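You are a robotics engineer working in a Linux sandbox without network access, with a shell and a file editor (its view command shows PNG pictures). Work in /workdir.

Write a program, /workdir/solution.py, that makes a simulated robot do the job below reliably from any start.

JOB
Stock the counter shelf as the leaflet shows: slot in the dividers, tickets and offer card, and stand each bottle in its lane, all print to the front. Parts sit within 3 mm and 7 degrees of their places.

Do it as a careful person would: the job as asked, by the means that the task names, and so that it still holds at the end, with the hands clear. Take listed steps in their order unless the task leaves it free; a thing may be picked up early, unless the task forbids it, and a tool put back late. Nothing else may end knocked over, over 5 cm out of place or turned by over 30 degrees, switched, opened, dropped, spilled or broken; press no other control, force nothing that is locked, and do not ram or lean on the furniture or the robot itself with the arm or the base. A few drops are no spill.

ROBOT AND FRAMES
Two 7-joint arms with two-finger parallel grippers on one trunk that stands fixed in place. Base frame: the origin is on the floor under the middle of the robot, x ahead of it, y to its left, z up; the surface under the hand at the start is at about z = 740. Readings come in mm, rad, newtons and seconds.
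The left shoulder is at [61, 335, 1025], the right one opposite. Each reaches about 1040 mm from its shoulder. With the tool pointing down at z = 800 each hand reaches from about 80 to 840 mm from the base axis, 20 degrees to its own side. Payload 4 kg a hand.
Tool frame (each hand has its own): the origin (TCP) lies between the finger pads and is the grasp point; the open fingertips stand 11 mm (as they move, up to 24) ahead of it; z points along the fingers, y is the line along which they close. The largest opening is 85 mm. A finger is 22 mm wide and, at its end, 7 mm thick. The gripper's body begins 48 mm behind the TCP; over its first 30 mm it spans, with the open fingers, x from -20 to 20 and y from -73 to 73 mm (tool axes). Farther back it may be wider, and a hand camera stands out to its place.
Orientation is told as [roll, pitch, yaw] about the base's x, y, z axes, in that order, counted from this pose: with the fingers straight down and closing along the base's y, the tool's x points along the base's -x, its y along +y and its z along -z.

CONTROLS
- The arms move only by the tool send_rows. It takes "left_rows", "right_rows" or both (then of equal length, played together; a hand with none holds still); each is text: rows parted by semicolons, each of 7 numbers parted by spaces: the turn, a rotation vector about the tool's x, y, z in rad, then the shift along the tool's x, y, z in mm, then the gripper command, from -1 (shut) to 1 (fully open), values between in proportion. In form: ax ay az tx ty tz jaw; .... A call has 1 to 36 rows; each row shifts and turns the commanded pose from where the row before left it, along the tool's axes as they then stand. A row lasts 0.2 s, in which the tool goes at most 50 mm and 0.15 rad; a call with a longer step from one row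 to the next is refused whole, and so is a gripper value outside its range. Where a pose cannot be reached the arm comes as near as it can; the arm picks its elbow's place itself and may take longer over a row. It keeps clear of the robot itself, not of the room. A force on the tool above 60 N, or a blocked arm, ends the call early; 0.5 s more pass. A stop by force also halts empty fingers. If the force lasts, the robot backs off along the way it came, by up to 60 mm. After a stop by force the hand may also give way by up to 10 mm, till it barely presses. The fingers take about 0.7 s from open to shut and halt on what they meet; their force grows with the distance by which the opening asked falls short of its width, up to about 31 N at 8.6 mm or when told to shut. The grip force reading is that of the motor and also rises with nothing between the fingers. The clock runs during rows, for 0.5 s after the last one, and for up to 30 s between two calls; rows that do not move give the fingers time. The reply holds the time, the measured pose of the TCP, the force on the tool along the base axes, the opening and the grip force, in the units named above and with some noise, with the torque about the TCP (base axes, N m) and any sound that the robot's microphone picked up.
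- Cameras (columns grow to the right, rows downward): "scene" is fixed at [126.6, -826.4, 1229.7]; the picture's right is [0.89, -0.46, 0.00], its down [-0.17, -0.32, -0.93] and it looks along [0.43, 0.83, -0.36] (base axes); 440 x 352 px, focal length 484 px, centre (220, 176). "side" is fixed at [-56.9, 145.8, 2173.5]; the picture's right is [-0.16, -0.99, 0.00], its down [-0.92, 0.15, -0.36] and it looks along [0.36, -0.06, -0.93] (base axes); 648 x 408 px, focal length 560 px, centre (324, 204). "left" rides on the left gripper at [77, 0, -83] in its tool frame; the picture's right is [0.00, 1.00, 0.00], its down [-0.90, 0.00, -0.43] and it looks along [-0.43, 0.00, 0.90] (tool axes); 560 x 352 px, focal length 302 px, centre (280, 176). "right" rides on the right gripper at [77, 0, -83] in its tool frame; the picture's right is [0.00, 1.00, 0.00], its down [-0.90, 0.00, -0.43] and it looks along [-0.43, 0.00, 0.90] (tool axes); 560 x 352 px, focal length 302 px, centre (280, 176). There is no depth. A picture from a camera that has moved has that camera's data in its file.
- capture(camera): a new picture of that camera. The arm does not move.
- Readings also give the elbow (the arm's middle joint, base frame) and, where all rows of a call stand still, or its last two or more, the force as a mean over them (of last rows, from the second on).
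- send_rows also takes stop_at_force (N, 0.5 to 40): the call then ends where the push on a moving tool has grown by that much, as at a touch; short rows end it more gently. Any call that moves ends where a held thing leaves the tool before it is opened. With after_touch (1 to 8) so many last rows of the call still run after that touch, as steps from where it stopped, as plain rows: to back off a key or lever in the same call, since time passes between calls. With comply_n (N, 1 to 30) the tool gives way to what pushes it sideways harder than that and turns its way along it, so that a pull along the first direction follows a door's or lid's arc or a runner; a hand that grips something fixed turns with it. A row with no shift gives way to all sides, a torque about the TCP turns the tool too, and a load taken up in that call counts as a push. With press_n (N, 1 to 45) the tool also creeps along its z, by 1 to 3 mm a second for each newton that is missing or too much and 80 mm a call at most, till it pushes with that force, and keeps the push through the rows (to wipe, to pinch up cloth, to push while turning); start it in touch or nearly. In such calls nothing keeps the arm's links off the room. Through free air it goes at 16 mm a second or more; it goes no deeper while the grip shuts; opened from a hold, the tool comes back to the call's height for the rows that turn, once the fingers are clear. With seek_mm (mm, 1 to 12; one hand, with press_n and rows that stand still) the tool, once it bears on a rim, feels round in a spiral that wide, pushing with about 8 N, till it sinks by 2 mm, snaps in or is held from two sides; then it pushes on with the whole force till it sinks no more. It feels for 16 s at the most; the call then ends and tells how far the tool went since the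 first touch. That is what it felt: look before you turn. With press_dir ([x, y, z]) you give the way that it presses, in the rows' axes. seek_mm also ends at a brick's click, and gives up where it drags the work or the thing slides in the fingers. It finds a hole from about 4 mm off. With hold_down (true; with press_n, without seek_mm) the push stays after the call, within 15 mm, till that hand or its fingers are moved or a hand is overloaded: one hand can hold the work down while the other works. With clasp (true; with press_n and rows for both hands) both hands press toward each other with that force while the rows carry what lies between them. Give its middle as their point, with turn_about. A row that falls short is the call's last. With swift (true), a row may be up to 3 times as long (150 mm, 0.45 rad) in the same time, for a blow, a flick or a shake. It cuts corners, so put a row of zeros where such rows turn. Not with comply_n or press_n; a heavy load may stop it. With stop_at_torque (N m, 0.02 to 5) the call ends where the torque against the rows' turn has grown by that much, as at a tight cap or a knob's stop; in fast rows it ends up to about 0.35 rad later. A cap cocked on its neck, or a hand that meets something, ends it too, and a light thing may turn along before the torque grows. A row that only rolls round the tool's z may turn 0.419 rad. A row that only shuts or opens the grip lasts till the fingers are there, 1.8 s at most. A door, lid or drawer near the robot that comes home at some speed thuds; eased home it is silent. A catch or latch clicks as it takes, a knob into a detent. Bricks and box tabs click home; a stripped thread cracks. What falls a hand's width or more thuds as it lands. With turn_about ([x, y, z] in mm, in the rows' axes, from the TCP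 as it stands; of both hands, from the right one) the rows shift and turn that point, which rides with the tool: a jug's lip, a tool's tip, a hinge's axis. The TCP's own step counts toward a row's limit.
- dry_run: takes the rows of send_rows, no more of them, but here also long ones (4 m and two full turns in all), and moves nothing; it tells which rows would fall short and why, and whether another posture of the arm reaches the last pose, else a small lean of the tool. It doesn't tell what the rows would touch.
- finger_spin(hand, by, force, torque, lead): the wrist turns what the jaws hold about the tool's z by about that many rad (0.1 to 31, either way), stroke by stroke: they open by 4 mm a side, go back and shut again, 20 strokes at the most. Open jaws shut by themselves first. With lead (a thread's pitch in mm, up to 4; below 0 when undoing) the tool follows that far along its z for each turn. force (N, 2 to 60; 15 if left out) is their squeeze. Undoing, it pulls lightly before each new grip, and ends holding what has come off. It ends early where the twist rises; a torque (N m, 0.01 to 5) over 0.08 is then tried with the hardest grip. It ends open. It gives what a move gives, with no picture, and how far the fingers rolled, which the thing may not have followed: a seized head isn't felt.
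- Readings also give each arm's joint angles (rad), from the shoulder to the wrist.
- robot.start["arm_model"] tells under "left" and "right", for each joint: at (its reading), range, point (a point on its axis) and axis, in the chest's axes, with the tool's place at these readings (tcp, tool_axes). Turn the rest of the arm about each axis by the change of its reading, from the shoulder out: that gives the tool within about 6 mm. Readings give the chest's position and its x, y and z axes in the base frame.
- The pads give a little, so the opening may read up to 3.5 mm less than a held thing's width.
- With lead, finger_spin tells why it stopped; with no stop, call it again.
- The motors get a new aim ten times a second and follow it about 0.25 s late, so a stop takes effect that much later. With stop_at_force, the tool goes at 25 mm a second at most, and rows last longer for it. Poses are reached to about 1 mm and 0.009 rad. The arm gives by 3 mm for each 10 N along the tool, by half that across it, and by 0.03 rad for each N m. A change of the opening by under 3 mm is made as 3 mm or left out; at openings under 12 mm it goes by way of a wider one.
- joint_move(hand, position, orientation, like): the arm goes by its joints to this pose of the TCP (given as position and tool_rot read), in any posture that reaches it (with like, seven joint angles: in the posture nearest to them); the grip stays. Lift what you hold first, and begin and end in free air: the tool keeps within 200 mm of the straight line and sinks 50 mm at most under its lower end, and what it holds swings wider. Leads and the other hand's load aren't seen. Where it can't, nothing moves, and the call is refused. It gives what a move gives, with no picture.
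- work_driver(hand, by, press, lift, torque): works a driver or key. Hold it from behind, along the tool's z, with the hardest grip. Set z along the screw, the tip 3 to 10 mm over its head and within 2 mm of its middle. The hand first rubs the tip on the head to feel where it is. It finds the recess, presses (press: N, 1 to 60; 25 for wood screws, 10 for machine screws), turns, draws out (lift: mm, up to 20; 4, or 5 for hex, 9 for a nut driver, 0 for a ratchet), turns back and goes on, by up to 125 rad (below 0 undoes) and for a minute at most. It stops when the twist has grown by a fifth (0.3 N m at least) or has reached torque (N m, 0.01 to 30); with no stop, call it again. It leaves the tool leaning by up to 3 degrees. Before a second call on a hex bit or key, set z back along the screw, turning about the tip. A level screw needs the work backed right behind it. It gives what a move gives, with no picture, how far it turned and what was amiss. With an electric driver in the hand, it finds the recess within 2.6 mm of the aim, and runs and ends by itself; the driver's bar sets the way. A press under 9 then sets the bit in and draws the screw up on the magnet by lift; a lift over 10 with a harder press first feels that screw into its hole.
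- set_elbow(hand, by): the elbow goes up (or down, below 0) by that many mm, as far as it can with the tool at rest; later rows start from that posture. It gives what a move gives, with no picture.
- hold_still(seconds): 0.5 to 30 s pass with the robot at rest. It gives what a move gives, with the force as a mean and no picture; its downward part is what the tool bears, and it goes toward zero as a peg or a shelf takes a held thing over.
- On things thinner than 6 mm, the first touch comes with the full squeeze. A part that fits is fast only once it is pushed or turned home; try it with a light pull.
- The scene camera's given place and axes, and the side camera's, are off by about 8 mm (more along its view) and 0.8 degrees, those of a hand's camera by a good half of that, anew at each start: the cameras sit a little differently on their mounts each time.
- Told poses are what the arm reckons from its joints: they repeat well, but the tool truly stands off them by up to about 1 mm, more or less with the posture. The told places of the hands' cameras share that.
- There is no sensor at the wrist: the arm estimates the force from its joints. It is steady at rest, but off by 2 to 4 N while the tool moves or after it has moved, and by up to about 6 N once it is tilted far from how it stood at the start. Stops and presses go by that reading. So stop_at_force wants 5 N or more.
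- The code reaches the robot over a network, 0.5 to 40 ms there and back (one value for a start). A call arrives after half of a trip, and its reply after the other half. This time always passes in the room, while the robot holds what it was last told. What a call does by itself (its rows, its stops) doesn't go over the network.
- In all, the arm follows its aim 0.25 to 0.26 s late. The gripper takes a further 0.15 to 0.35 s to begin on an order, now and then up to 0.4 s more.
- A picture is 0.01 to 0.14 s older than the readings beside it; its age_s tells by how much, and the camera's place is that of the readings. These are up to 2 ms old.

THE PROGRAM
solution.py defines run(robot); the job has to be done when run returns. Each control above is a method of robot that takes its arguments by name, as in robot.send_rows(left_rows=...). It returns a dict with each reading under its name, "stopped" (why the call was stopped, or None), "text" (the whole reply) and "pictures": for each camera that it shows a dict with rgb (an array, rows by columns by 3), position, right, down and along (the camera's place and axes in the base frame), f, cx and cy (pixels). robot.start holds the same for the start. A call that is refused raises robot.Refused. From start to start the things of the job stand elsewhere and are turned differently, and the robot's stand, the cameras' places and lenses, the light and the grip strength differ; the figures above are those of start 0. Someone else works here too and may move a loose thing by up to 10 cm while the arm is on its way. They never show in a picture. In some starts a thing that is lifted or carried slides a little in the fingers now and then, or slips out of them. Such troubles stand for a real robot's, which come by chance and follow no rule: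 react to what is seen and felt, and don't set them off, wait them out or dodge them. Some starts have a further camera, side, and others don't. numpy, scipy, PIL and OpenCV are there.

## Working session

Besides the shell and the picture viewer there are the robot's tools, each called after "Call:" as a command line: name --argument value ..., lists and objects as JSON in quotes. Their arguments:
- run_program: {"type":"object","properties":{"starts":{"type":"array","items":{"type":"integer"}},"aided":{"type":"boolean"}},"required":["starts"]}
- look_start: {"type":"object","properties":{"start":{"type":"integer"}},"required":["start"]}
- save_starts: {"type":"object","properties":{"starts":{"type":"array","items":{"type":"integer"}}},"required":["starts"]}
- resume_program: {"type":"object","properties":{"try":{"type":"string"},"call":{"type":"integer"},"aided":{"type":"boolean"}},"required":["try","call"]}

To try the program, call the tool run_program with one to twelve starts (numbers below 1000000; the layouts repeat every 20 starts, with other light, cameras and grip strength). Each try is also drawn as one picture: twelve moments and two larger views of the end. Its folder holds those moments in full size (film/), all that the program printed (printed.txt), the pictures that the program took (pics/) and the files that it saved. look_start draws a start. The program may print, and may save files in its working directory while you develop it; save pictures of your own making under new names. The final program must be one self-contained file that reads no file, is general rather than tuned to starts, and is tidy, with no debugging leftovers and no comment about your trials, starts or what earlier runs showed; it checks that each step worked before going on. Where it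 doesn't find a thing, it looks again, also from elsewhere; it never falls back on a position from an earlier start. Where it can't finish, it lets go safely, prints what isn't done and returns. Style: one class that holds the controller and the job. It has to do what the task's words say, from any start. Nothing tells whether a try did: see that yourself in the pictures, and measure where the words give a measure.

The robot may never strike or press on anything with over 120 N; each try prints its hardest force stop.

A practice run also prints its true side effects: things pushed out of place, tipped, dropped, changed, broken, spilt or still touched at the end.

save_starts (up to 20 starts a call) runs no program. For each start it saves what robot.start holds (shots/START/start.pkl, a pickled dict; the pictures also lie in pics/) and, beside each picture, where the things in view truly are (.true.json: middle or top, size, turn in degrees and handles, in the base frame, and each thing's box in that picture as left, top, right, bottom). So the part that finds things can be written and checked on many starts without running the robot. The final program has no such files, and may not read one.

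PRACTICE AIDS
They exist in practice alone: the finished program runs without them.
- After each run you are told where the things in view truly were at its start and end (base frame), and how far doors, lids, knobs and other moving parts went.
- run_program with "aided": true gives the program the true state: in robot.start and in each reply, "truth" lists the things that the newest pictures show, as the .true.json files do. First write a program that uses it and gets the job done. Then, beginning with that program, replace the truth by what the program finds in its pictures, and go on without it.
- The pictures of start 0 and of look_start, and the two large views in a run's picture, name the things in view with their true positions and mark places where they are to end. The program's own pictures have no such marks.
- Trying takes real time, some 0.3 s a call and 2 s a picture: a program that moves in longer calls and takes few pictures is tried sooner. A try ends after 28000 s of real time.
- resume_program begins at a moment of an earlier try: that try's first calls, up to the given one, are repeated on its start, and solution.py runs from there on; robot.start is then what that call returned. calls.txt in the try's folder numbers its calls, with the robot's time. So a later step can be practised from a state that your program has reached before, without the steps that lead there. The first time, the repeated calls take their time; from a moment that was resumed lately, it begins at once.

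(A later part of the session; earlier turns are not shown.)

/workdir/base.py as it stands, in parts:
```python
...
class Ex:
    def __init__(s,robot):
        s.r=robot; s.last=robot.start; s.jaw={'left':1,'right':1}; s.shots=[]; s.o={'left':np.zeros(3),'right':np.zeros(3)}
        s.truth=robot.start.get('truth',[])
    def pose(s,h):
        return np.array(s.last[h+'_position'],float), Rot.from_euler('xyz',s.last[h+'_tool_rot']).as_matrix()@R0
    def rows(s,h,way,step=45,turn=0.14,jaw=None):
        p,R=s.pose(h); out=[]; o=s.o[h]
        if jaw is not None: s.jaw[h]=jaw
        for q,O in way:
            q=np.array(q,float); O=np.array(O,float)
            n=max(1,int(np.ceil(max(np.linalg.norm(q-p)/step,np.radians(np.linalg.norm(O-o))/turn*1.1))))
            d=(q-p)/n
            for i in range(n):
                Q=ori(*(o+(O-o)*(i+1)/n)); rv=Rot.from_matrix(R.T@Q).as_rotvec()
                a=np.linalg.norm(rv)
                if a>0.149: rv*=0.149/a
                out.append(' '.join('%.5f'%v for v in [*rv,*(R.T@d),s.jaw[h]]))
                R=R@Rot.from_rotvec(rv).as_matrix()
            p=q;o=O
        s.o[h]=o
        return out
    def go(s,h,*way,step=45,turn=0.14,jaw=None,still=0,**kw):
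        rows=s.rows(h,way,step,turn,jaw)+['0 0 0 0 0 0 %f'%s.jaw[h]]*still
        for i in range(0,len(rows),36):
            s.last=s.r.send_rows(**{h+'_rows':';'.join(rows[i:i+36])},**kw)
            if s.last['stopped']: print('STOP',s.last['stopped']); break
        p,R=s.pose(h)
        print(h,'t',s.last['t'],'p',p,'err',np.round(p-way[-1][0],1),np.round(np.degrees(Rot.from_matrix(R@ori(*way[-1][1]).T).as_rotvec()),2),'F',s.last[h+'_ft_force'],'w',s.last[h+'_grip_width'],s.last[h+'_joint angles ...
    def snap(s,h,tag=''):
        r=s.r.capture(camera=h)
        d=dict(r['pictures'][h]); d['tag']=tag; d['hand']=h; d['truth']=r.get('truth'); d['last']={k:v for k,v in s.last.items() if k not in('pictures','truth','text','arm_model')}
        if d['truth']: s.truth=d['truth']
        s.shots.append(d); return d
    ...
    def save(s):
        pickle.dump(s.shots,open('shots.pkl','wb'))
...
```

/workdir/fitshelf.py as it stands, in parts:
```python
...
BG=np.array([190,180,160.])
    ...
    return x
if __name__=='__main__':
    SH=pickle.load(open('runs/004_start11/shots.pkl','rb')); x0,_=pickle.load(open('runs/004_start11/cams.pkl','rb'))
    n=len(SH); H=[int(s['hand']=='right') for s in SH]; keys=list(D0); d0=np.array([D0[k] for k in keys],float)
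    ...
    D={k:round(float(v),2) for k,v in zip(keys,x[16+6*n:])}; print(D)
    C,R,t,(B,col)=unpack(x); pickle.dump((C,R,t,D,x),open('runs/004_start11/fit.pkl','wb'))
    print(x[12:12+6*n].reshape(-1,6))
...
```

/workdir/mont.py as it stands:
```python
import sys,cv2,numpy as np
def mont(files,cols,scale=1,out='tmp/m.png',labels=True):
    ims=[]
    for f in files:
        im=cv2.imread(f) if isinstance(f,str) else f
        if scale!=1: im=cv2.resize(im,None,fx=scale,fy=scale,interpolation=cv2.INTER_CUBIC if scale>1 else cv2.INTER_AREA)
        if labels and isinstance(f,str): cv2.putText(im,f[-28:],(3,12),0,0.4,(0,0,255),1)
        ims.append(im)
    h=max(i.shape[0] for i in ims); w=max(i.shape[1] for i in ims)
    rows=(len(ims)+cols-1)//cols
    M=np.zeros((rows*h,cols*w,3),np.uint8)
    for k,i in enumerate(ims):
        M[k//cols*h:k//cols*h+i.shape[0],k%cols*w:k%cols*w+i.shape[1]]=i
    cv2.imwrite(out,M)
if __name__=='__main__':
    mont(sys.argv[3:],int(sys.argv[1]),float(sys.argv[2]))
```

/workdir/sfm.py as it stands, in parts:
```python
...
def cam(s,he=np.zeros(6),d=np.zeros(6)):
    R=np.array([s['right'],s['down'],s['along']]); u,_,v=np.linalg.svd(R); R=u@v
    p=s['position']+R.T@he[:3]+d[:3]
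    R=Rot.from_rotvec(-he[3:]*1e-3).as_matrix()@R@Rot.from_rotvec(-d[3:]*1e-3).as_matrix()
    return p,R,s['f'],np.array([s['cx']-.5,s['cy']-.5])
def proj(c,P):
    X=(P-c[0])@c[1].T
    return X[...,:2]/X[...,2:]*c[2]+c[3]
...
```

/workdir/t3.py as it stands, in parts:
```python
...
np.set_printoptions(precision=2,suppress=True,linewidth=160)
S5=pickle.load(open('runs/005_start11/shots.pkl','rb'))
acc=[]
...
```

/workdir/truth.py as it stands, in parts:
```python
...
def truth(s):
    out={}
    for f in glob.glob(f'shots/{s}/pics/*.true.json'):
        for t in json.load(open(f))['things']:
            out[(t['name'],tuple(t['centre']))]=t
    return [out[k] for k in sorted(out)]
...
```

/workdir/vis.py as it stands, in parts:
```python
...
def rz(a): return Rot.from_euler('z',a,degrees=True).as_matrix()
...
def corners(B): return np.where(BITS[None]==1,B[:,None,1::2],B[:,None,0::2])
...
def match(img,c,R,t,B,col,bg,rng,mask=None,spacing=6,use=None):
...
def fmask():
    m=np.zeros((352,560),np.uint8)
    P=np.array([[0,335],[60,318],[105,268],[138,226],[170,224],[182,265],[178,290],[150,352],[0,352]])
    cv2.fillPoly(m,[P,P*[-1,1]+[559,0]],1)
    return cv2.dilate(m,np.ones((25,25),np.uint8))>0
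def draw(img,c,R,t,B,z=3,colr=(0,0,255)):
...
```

View /workdir/tmp/m1.png

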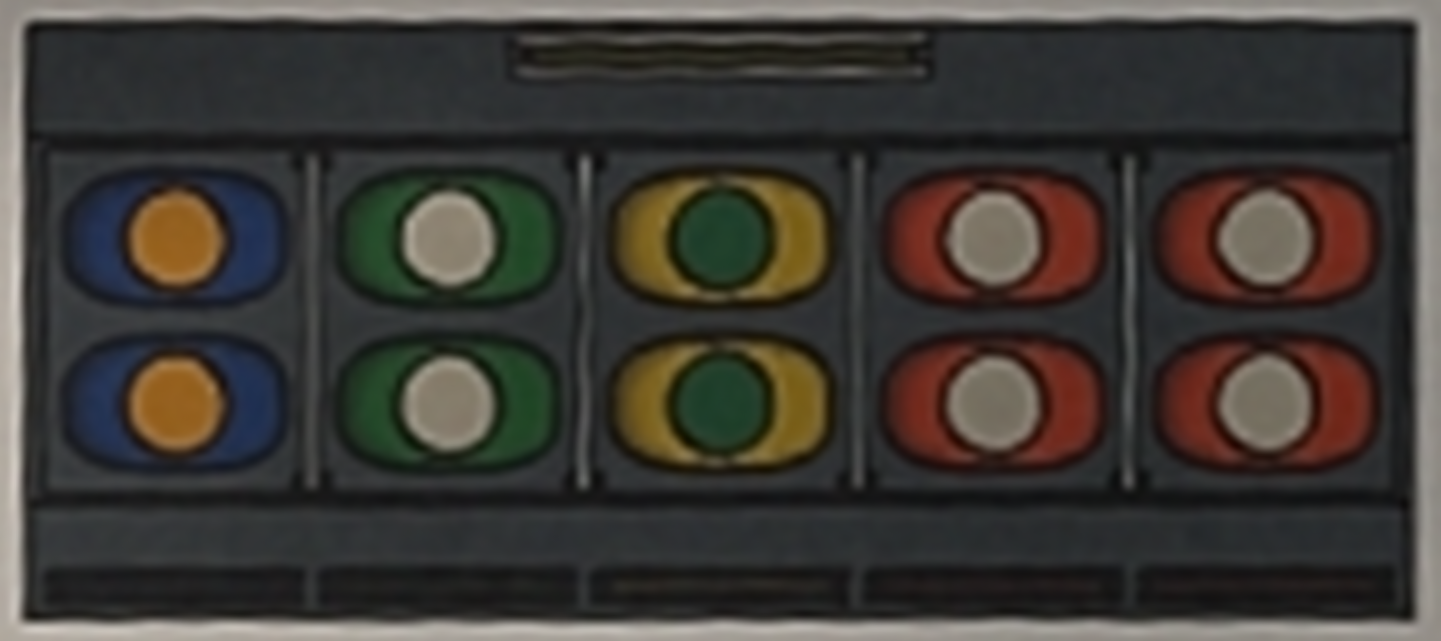

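```bash
cd /workdir
cat > fitrack.py <<'E'
from vis import *
import pickle
from mont import mont
from fitshelf import BG
np.set_printoptions(precision=2,suppress=True,linewidth=160)
D0=dict(bx=54,by=187,bt=8,row=38,y1=139,y2=37,y3=-65,y4=-145,y5=-105,y6=88,ht=20,hc=24,wd=5.3,wt=4.8,ld=46,lt=32,lc=52,dt=1.5,tt=1,ct=1,dl=42,tl=28,cl=47.5,dh=64,th=48,ch=86,x0=0)
def tone(c,side=.7): c=np.array(c,float); return np.array([c*side,c*side,c])
WOOD=tone([150,120,88],.62); BOARD=tone([135,108,80],.7)
def rack(d):
    g=type('d',(),d); B=[]
    add=lambda c,*b:B.append((b,c))
    add(BOARD,-g.bx+g.x0,g.bx+g.x0,-g.by,g.by,0,g.bt)
    for x,y,kind,c in [(-1,g.y1,'d',0),(0,g.y1,'d',0),(-1,g.y2,'d',0),(0,g.y2,'d',0),(-1,g.y3,'t',[50,140,70]),(0,g.y3,'t',[220,80,55]),(-1,g.y4,'t',[220,80,55]),(0,g.y4,'t',[50,80,170]),(1,g.y5,'t',[215,185,50]),(1,g.y6,'c',[200,210,60])]:
        x*=g.row
        w,l,h,t,L,H={'d':(g.wd,g.ld,g.ht,g.dt,g.dl,g.dh),'t':(g.wt,g.lt,g.ht,g.tt,g.tl,g.th),'c':(g.wt,g.lc,g.hc,g.ct,g.cl,g.ch)}[kind]
        add(WOOD,x-w,x-t-1.4,y-l,y+l,g.bt,h); add(WOOD,x+t+1.4,x+w,y-l,y+l,g.bt,h); add(tone([70,55,40]),x-t-1.4,x+t+1.4,y-l,y+l,g.bt,h-1.5)
        add(tone(c or [195,203,208]),x-t,x+t,y-L,y+L,g.bt,H)
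    return np.array([b for b,c in B],float),np.array([c for b,c in B],float)
if __name__=='__main__':
    SH=pickle.load(open('runs/005_start11/shots.pkl','rb'))[12:24]+pickle.load(open('runs/004_start11/shots.pkl','rb'))[2:8]; he=pickle.load(open('runs/004_start11/fit.pkl','rb'))[4][:6]
    n=len(SH); keys=list(D0); d0=np.array([D0[k] for k in keys],float)
    x=np.r_[np.zeros(6*n),348.3,-.5,740,3.2,d0]; xp=x.copy()
    sig=np.r_[np.tile([.3,.3,.3,.5,.5,.5],n),2,2,.1,1,np.full(len(d0),1.5)]; sig[6*n+4+keys.index('y3')]=.01
    FM=fmask()
    def unpack(x):
        C=[cam(s,he,x[6*i:6+6*i]) for i,s in enumerate(SH)]; p=x[6*n:4+6*n]
        return C,rz(p[3]),p[:3],rack(dict(zip(keys,x[4+6*n:])))
    for rng in (4,3,2,1.5,1.5):
        C,R,t,(B,col)=unpack(x)
        M=[match(s['rgb'].astype(np.float32),C[i],R,t,B,col,BG,rng,FM) for i,s in enumerate(SH)]
        def raw(x):
            C,R,t,(B,col)=unpack(x); K=corners(B)
            return np.concatenate([((proj(C[i],(K[k,a]*(1-f)+K[k,b]*f)@R.T+t)-U)*N).sum(1) for i,(k,a,b,f,U,N,w,_) in enumerate(M)])
        w0=np.concatenate([m[6] for m in M])
        r=raw(x); J=np.array([(raw(x+1e-3*e)-r)/1e-3 for e in np.eye(len(x))]).T; dx=np.zeros(len(x))
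        for it in range(8):
            w=w0/(1+((r+J@dx)/(rng*.3))**2)/1.5**2
            dx=np.linalg.solve(J.T@(J*w[:,None])+np.diag(1/sig**2),-J.T@(w*r)-(x-xp)/sig**2)
        x=x+dx; print(rng,len(r),sum(m[7] for m in M),np.median(abs(r+J@dx)),x[6*n:4+6*n],x[:6*n].reshape(-1,6).std(0))
    D={k:round(float(v),2) for k,v in zip(keys,x[4+6*n:])}; print(D)
    C,R,t,(B,col)=unpack(x)
    mont([draw(SH[i]['rgb'],C[i],R,t,B)[:800,300:1400] for i in (6,8)],2,.85,'tmp/m1.png')
E
time python3 fitrack.py
```

```text
4 7850 12647 0.24211211090465926 [350.73  -0.58 740.03   2.78] [0.46 0.11 0.15 0.12 0.28 0.16]
3 9386 12789 0.1852827510354032 [350.99  -0.48 740.04   2.73] [0.18 0.08 0.14 0.11 0.12 0.12]
2 9780 12896 0.1687459070471225 [351.05  -0.57 740.03   2.73] [0.13 0.07 0.11 0.09 0.1  0.1 ]
1.5 9613 12929 0.15818008522690163 [351.07  -0.74 740.03   2.73] [0.13 0.06 0.09 0.07 0.1  0.09]
1.5 9557 12928 0.15541909842281088 [351.07  -0.89 740.02   2.73] [0.13 0.05 0.09 0.06 0.1  0.1 ]
{'bx': 52.22, 'by': 191.24, 'bt': 6.98, 'row': 38.09, 'y1': 139.25, 'y2': 37.21, 'y3': -65.0, 'y4': -145.14, 'y5': -105.07, 'y6': 88.3, 'ht': 19.09, 'hc': 30.12, 'wd': 5.21, 'wt': 4.38, 'ld': 46.57, 'lt': 32.47, 'lc': 52.13, 'dt': 1.57, 'tt': 1.31, 'ct': 1.06, 'dl': 42.14, 'tl': 27.74, 'cl': 47.21, 'dh': 63.28, 'th': 47.11, 'ch': 85.62, 'x0': -2.06}
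real	0m12.310s
user	0m13.107s
sys	0m0.112s
```

View /workdir/tmp/m1.png

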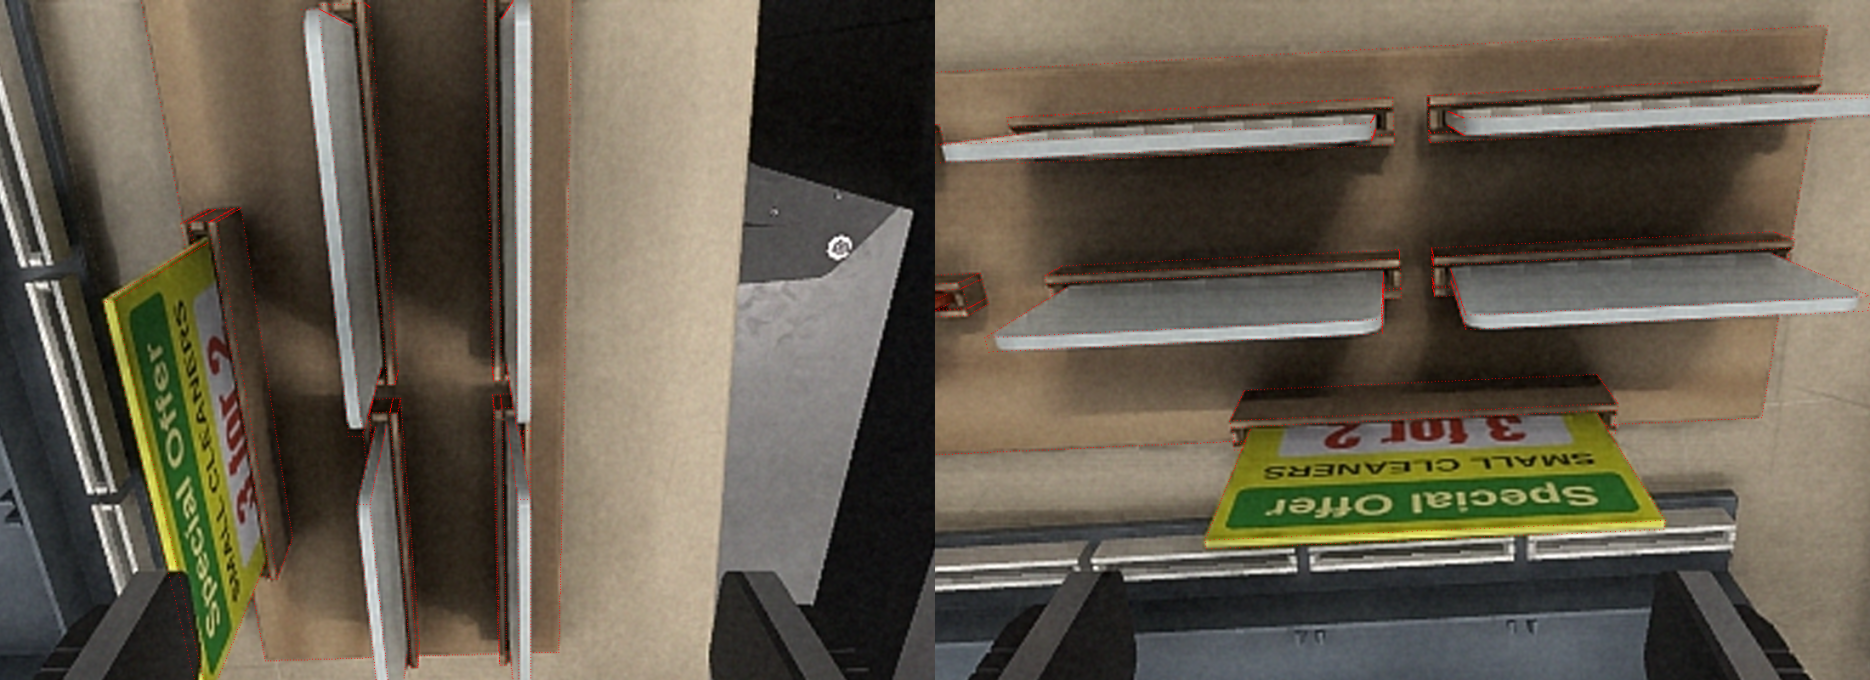

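```bash
cd /workdir
cat > e4.py <<'E'
def run(robot):
    e=Ex(robot); L='left'; Rr='right'
    def brief(): return {k:v for k,v in e.last.items() if k not in('pictures','truth','text') and 'joint' not in k and 'elbow' not in k and 'chest' not in k}
    def tr(name,near):
        T=[t for t in e.last['truth'] if name in t['name']]
        return min(T,key=lambda t:np.linalg.norm(np.array(t['centre'])-near))
    def rel(h,name):
        p,R=e.pose(h); t=tr(name,p+[0,0,-40]); print('   REL',np.array(t['centre'])-p,t['yaw'],t['tilt'],'w',e.last[h+'_grip_width'],e.last[h+'_gripper_force'],'F',e.last[h+'_ft_force'],e.last[h+'_torque'],e.last['stopped'], [x for x in e.last['text'].split('\n') if 'sound' in x]); return t
    robot.capture(camera='side' if 'side' in robot.start['pictures'] else 'scene')
    e.go(Rr,([400,-450,1080],(0,0,0)))
    print(brief())
    for n in range(2):
        t=tr('divider',[0,0,800]); c=np.array(t['centre']); o=(t['yaw']+180,0,0)
        e.go(L,([*c[:2],900],o),jaw=-.55); e.go(L,([*c[:2],850],o),still=4); e.snap(L,'prepick')
        t=tr('divider',c); c=np.array(t['centre']); o=(t['yaw']+180,0,0)
        e.go(L,([*c[:2],850],o),([*c[:2],806],o),step=20,still=1)
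        e.go(L,([*c[:2],806],o),jaw=-1); rel(L,'divider')
        e.go(L,([*c[:2],840],o),([*c[:2],900],o),step=20); rel(L,'divider'); e.snap(L,'held')
        for k in range(2):
            s=tr('counter',c); a=s['yaw']+90; p=np.array(s['centre'])+Rot.from_euler('z',a,degrees=True).apply([0,34.1+68.2*n,0]); o=(a%180 if a>90 else a,0,0)
            e.go(L,([*p[:2],900-30*k],o),step=30,still=2); t=rel(L,'divider')
        e.snap(L,'preplace')
        e.go(L,([*p[:2],803],o),step=10,stop_at_force=8); rel(L,'divider')
        if n==0: print(e.last['text'])
        e.go(L,(e.pose(L)[0],o),jaw=-.6,still=2); e.go(L,([*p[:2],900],o)); e.snap(L,'placed')
        print('   PLACED',tr('divider',p),p)
    print(robot.dry_run(left_rows='0 0 0 -100 0 0 1; 0 0 -1 0 0 0 1; 0 0 3 0 0 0 1; 0 0 0 0 0 -400 1'))
    e.go(L,([400,350,1080],(0,0,0)))
    for name in ('toilet','floor','dish'):
        t=tr(name,[0,0,800]); c=np.array(t['centre']); o=((t['yaw']+90)%180-190 if 0 else (t['yaw']+90+200)%180-200,0,0)
        e.go(Rr,([*c[:2],1000],o),jaw=.1); e.go(Rr,([*c[:2],945],o),still=4); e.snap(Rr,'prepick')
        t=tr(name,c); c=np.array(t['centre'])
        e.go(Rr,([*c[:2],945],o),([*c[:2],897],o),step=20,still=1)
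        e.go(Rr,([*c[:2],897],o),jaw=-1); rel(Rr,name)
        e.go(Rr,([*c[:2],1060],o),step=25); rel(Rr,name); e.snap(Rr,'held')
        for p in ([450,-100,1060],[500,-450,1060],[*c[:2],1060]):
            e.go(Rr,(p,o),step=30); rel(Rr,name)
        e.go(Rr,([*c[:2],915],o),step=25); rel(Rr,name)
        e.go(Rr,([*c[:2],890],o),step=10,stop_at_force=6); rel(Rr,name)
        e.go(Rr,(e.pose(Rr)[0],o),jaw=.1,still=2); e.go(Rr,([*c[:2],1000],o)); print('   BACK',tr(name,c),c)
    e.save()
E
cat base.py e4.py > solution.py
```

```text
(no output)
```

Call:
run_program --starts '[11]' --aided true

```text
start 11: the program ran to its end; ended at 118 s after 74 calls; force stops 0; side effects: none; picture: runs/006_start11/film.png
truly, at the start (base frame, mm): counter shelf middle [503.0, 23.0, 827.0], turned -87.0 degrees; shelf divider middle [306.0, 137.0, 776.0], turned -87.0 degrees; shelf divider middle [344.0, 138.0, 776.0], turned -87.0 degrees; shelf divider middle [311.0, 35.0, 776.0], turned -87.0 degrees; shelf divider middle [349.0, 37.0, 776.0], turned -87.0 degrees; shelf ticket middle [358.0, -145.0, 768.0], turned -87.0 degrees; shelf ticket middle [316.0, -67.0, 768.0], turned -87.0 degrees; shelf ticket middle [394.0, -104.0, 768.0], turned -87.0 degrees; shelf ticket middle [320.0, -147.0, 768.0], turned -87.0 degrees; shelf ticket middle [354.0, -65.0, 768.0], turned -87.0 degrees; special offer card middle [385.0, 89.0, 787.0], turned -87.0 degrees; small toilet gel bottle middle [414.0, -263.0, 819.0], turned -65.0 degrees; small toilet gel bottle middle [507.0, -351.0, 819.0], turned 115.0 degrees; small floor cleaner bottle middle [413.0, -369.0, 819.0], turned 11.0 degrees; small floor cleaner bottle middle [584.0, -249.0,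 819.0], turned -120.0 degrees; small dish liquid bottle middle [499.0, -256.0, 819.0], turned 45.0 degrees
truly, at the end (base frame, mm): counter shelf middle [503.0, 23.0, 827.0], turned -87.0 degrees; shelf divider middle [496.0, 125.0, 776.0], turned -177.0 degrees; shelf divider middle [344.0, 138.0, 776.0], turned -87.0 degrees; shelf divider middle [500.0, 57.0, 776.0], turned -177.0 degrees; shelf divider middle [349.0, 36.0, 776.0], turned -87.0 degrees; shelf ticket middle [358.0, -145.0, 768.0], turned -87.0 degrees; shelf ticket middle [316.0, -67.0, 768.0], turned -87.0 degrees; shelf ticket middle [394.0, -103.0, 768.0], turned -87.0 degrees; shelf ticket middle [320.0, -147.0, 768.0], turned -87.0 degrees; shelf ticket middle [354.0, -65.0, 768.0], turned -87.0 degrees; special offer card middle [384.0, 89.0, 787.0], turned -87.0 degrees; small toilet gel bottle middle [413.0, -263.0, 819.0], turned -65.0 degrees; small toilet gel bottle middle [507.0, -352.0, 819.0], turned 115.0 degrees; small floor cleaner bottle middle [413.0, -370.0, 819.0], turned 11.0 degrees; small floor cleaner bottle middle [584.0, -249.0, 819.0], turned -120.0 degrees; small dish liquid bottle middle [501.0, -257.0, 819.0], turned 44.0 degrees
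19] F [0.2, -1.4, 0.4] w 25.6 [-0.489, 0.757, -1.087, 1.71, 0.723, 1.138, 1.548]
   REL [  0.3   0.3 -78.6] 45.0 0 w 25.6 35.6 F [0.2, -1.4, 0.4] [0.23, 0.02, 0.05] None []
right t 102.8 p [ 498.4 -255.6 1060.1] err [-0.6  0.4  0.1] [-0.08 -0.32  0.08] F [0.5, -1.0, -2.5] w 25.6 [-0.525, 0.583, -1.222, 1.398, 0.548, 1.524, 1.7]
   REL [  0.6  -0.4 -79.1] 45.0 1 w 25.6 35.9 F [0.5, -1.0, -2.5] [0.11, -0.02, -0.1] None []
right t 104.5 p [ 450.7 -100.2 1059.7] err [ 0.7 -0.2 -0.3] [-0.08 -0.24 -0.21] F [1.5, -1.0, -1.3] w 25.6 [-0.122, 0.581, -1.162, 1.367, 0.532, 1.525, 1.356]
   REL [  1.3  -0.8 -78.7] 44.0 1 w 25.6 35.1 F [1.5, -1.0, -1.3] [0.2, 0.07, 0.05] None []
right t 108.2 p [ 499.6 -448.6 1059.5] err [-0.4  1.4 -0.5] [-0.04  0.2  -0.09] F [1.6, -1.1, -1.2] w 25.6 [-0.937, 0.644, -1.269, 1.351, 0.609, 1.576, 2.093]
   REL [  0.4  -0.4 -78.5] 44.0 0 w 25.6 35.4 F [1.6, -1.1, -1.2] [0.34, 0.18, 0.12] None []
right t 110.8 p [ 499.4 -257.7 1059.9] err [ 0.4 -1.7 -0.1] [ 0.24 -0.08 -0.09] F [0.6, -0.3, -1.1] w 25.6 [-0.534, 0.595, -1.236, 1.391, 0.557, 1.534, 1.696]
   REL [  0.6  -0.3 -78.9] 44.0 0 w 25.6 35.4 F [0.6, -0.3, -1.1] [0.28, 0.17, 0.01] None []
right t 113.3 p [ 498.7 -255.7  915.5] err [-0.3  0.3  0.5] [-0.04  0.2   0.19] F [0.5, -1.0, -1.0] w 25.6 [-0.494, 0.738, -1.115, 1.684, 0.71, 1.187, 1.553]
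   REL [  0.3  -0.3 -78.5] 45.0 0 w 25.6 36.1 F [0.5, -1.0, -1.0] [0.14, 0.13, 0.18] None []
STOP stopped in row 3 (right hand): the force on the tool changed by as much as was asked; the commanded pose now lies on the row's line, as far along as the tool got
right t 114.9 p [ 499.6 -256.1  897.7] err [ 0.6 -0.1  7.7] [-0.04  0.2   0.19] F [0.1, -0.9, -1.7] w 25.6 [-0.482, 0.759, -1.089, 1.709, 0.735, 1.147, 1.538]
   REL [  0.4  -0.9 -78.7] 45.0 0 w 25.6 36.4 F [0.1, -0.9, -1.7] [0.22, 0.04, 0.14] stopped in row 3 (right hand): the force on the tool changed by as much as was asked; the commanded pose now lies on the row's line, as far along as the tool got []
right t 116.0 p [ 499.5 -256.   897.8] err [-0.1  0.1  0.1] [-0.24 -0.49 -0.32] F [0.5, -0.8, 0.0] w 46.8 [-0.483, 0.75, -1.087, 1.721, 0.738, 1.131, 1.522]
right t 117.8 p [ 498.9 -255.9  999.2] err [-0.1  0.1 -0.8] [0.16 0.   0.19] F [0.8, -1.6, 0.9] w 46.8 [-0.527, 0.637, -1.183, 1.536, 0.593, 1.372, 1.655]
   BACK {'name': 'small dish liquid bottle', 'centre': [501.0, -257.0, 819.0], 'size': [56.0, 33.0, 150.0], 'yaw': 44.0, 'tilt': 0, 'foot_top_z': [744.0, 894.0]} [ 499. -256.  819.]
```

```bash
cd /workdir; sed -n '2,24p;41,43p' runs/006_start11/printed.txt | sed 's/ \[[^]]*\]$//' | cut -c1-900 | sed "s/'truth.*//"; python3 -c "
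import cv2,pickle
from mont import mont
S=pickle.load(open('runs/006_start11/shots.pkl','rb'))
ims=[]
for i in (0,1,2,7,8,9):
    s=S[i]
    im=cv2.rotate(s['rgb'][:,:,::-1],cv2.ROTATE_180).copy(); cv2.putText(im,str(i),(3,20),0,0.7,(0,0,255),2); ims.append(im)
mont(ims,3,1,'tmp/m1.png')
"
```

```text
{'stopped': None, 't': 2.5, 'left_position': [448.1, 105.0, 1095.1], 'left_tool_rot': [0.0, 0.0, 0.0], 'left_ft_force': [0.3, 0.5, 0.5], 'left_torque': [-0.02, -0.01, -0.03], 'left_grip_width': 85.2, 'left_gripper_force': 0.0, 'right_position': [400.6, -449.3, 1080.5], 'right_tool_rot': [0.0, -0.001, 0.0], 'right_ft_force': [0.3, -2.8, 0.3], 'right_torque': [0.47, -0.1, 0.07], 'right_grip_width': 85.2, 'right_gripper_force': 0.1}
left t 5.6 p [310.9  34.9 899.9] err [-0.1 -0.1 -0.1] [0.11 0.12 0.11] F [0.4, 0.0, 2.6] w 19.2
left t 7.3 p [311.   35.1 851. ] err [0.  0.1 1. ] [-0.22 -0.13 -0.12] F [-2.2, 0.6, 2.4] w 19.2
left t 8.8 p [311.2  34.8 805. ] err [ 0.2 -0.2 -1. ] [ 0.1   0.23 -0.12] F [-1.2, 1.0, 3.1] w 19.2
left t 10.0 p [311.4  35.1 806.4] err [0.4 0.1 0.4] [ 0.01 -0.29 -0.07] F [-0.2, 0.8, 2.1] w 2.9
   REL [ -0.4  -0.1 -30.4] -87.0 0 w 2.9 31.0 F [-0.2, 0.8, 2.1] [-0.1, -0.07, 0.01] None
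left t 11.7 p [311.   35.  900.5] err [0.  0.  0.5] [ 0.01 -0.29 -0.07] F [-0.6, -2.1, 0.7] w 2.9
   REL [  0.    0.  -30.5] -87.0 0 w 2.9 30.1 F [-0.6, -2.1, 0.7] [0.18, -0.03, 0.15] None
left t 15.2 p [501.6  58.  899. ] err [ 0.4  0.9 -1. ] [-0.02  0.4   0.09] F [-1.8, 0.5, 1.3] w 2.9
   REL [ -1.6   0.  -30. ] -177.0 0 w 2.9 30.7 F [-1.8, 0.5, 1.3] [-0.13, -0.31, 0.11] None
left t 16.3 p [500.7  56.9 869.6] err [-0.5 -0.2 -0.4] [0.11 0.01 0.09] F [-1.2, -1.0, 1.3] w 2.9
   REL [ -0.7   0.1 -30.6] -177.0 0 w 2.9 30.8 F [-1.2, -1.0, 1.3] [0.15, -0.13, 0.13] None
STOP stopped in row 7 (left hand): the force on the tool changed by as much as was asked; the commanded pose now lies on the row's line, as far along as the tool got
left t 19.7 p [501.6  56.8 806.4] err [ 0.4 -0.3  3.4] [0.11 0.01 0.09] F [-0.2, 0.8, 2.8] w 2.9
   REL [ -1.6   0.2 -30.4] -177.0 0 w 2.9 31.0 F [-0.2, 0.8, 2.8] [-0.23, 0.03, 0.17] stopped in row 7 (left hand): the force on the tool changed by as much as was asked; the commanded pose now lies on the row's line, as far along as the tool got
t: 19.7
left_position:
left_tool_rot:
left_ft_force:
left_torque:
left_grip_width: 2.9
left_gripper_force: 31.0
left_joint angles:
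left t 25.2 p [306.  137.6 900.3] err [0.  0.6 0.3] [ 0.12 -0.11 -0.07] F [-0.1, 0.9, 0.6] w 19.9
left t 26.9 p [305.7 137.2 850.7] err [-0.3  0.2  0.7] [-0.14  0.51 -0.18] F [-1.1, 0.1, 2.1] w 19.9
left t 28.4 p [306.  136.6 805.7] err [ 0.  -0.4 -0.3] [ 0.17  0.12 -0.18] F [-1.3, -0.7, 3.1] w 19.9
```

View /workdir/tmp/m1.png

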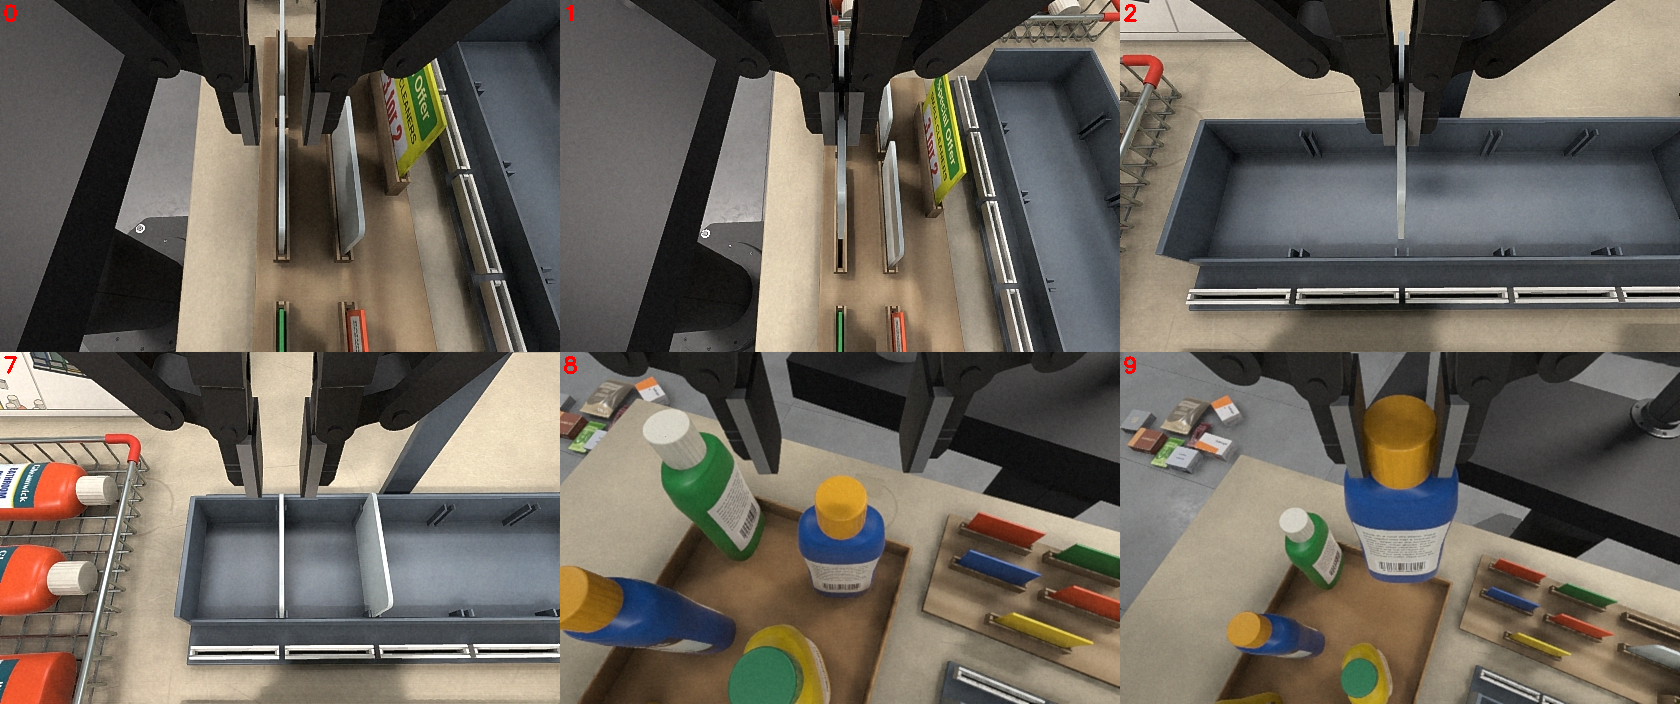

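```bash
cd /workdir; grep -n -A12 "^t: 19.7" runs/006_start11/printed.txt | tail -1 | cut -c1-200;  grep -A4 "^right_elbow" runs/006_start11/printed.txt | cut -c1-300; grep "^{'stopped" runs/006_start11/printed.txt | tail -1 | sed "s/'truth.*//" | cut -c1-1500
python3 - <<'E'
s=open('/workdir/base.py').read()
s=s.replace("s.truth=robot.start.get('truth',[])","s.truth=robot.start.get('truth',[]); s.cmd={h:s.pose(h) for h in ('left','right')}")
s=s.replace("p,R=s.pose(h); out=[]","p,R=s.cmd[h]; out=[]").replace("        s.o[h]=o\n","        s.o[h]=o; s.cmd[h]=(p,R)\n")
s=s.replace("print('STOP',s.last['stopped']); break","print('STOP',s.last['stopped']); s.cmd[h]=(s.pose(h)[0],s.cmd[h][1]); break")
open('/workdir/base.py','w').write(s)
s=open('/workdir/e4.py').read()
s=s.replace("; e.snap(L,'prepick')","").replace("; e.snap(L,'placed')","").replace("; e.snap(Rr,'prepick')","")
s=s.replace("; e.snap(L,'held')","").replace("; e.snap(Rr,'held')","").replace("        e.snap(L,'preplace')\n","").replace("range(2):\n        t=tr('divider',[0,0,800])","range(3):\n        t=tr('divider',[0,0,800])").replace("34.1+68.2*n","102.3-68.2*n")
s=s.replace("    print(robot.dry_run","    0 and print(robot.dry_run").replace("        if n==0: print(e.last['text'])\n","").replace("    print(brief())\n","")
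s=s.replace("robot.capture(camera='side' if 'side' in robot.start['pictures'] else 'scene')","pass")
open('/workdir/e4.py','w').write(s)
E
cat base.py e4.py > solution.py
```

```text
29-right_torque: [0.24, -0.15, 0.13]
right_elbow: [102.0, -551.1, 1380.9]
left joints allow a turn about the tool's z of: [1.396, -6.283]
chest position: [0.2, 0.2, 1024.7]
chest axes: [[1.0, 0.0, 0.0], [0.0, 1.0, 0.0], [0.0, 0.0, 1.0]]
stopped in row 7 (left hand): the force on the tool changed by as much as was asked; the commanded pose now lies on the row's line, as far along as the tool got
{'stopped': None, 'text': 'left hand would fall short: row 3, 4 (row 3: joint 7 at its end (1 is at the shoulder); short by 2.0 mm and 0.908 rad; no clear posture reaches the last pose from here)', 'left hand would fall short': 'row 3, 4 (row 3: joint 7 at its end (1 is at the shoulder); short by 2.0 mm and 0.908 rad; no clear posture reaches the last pose from here)', 
```

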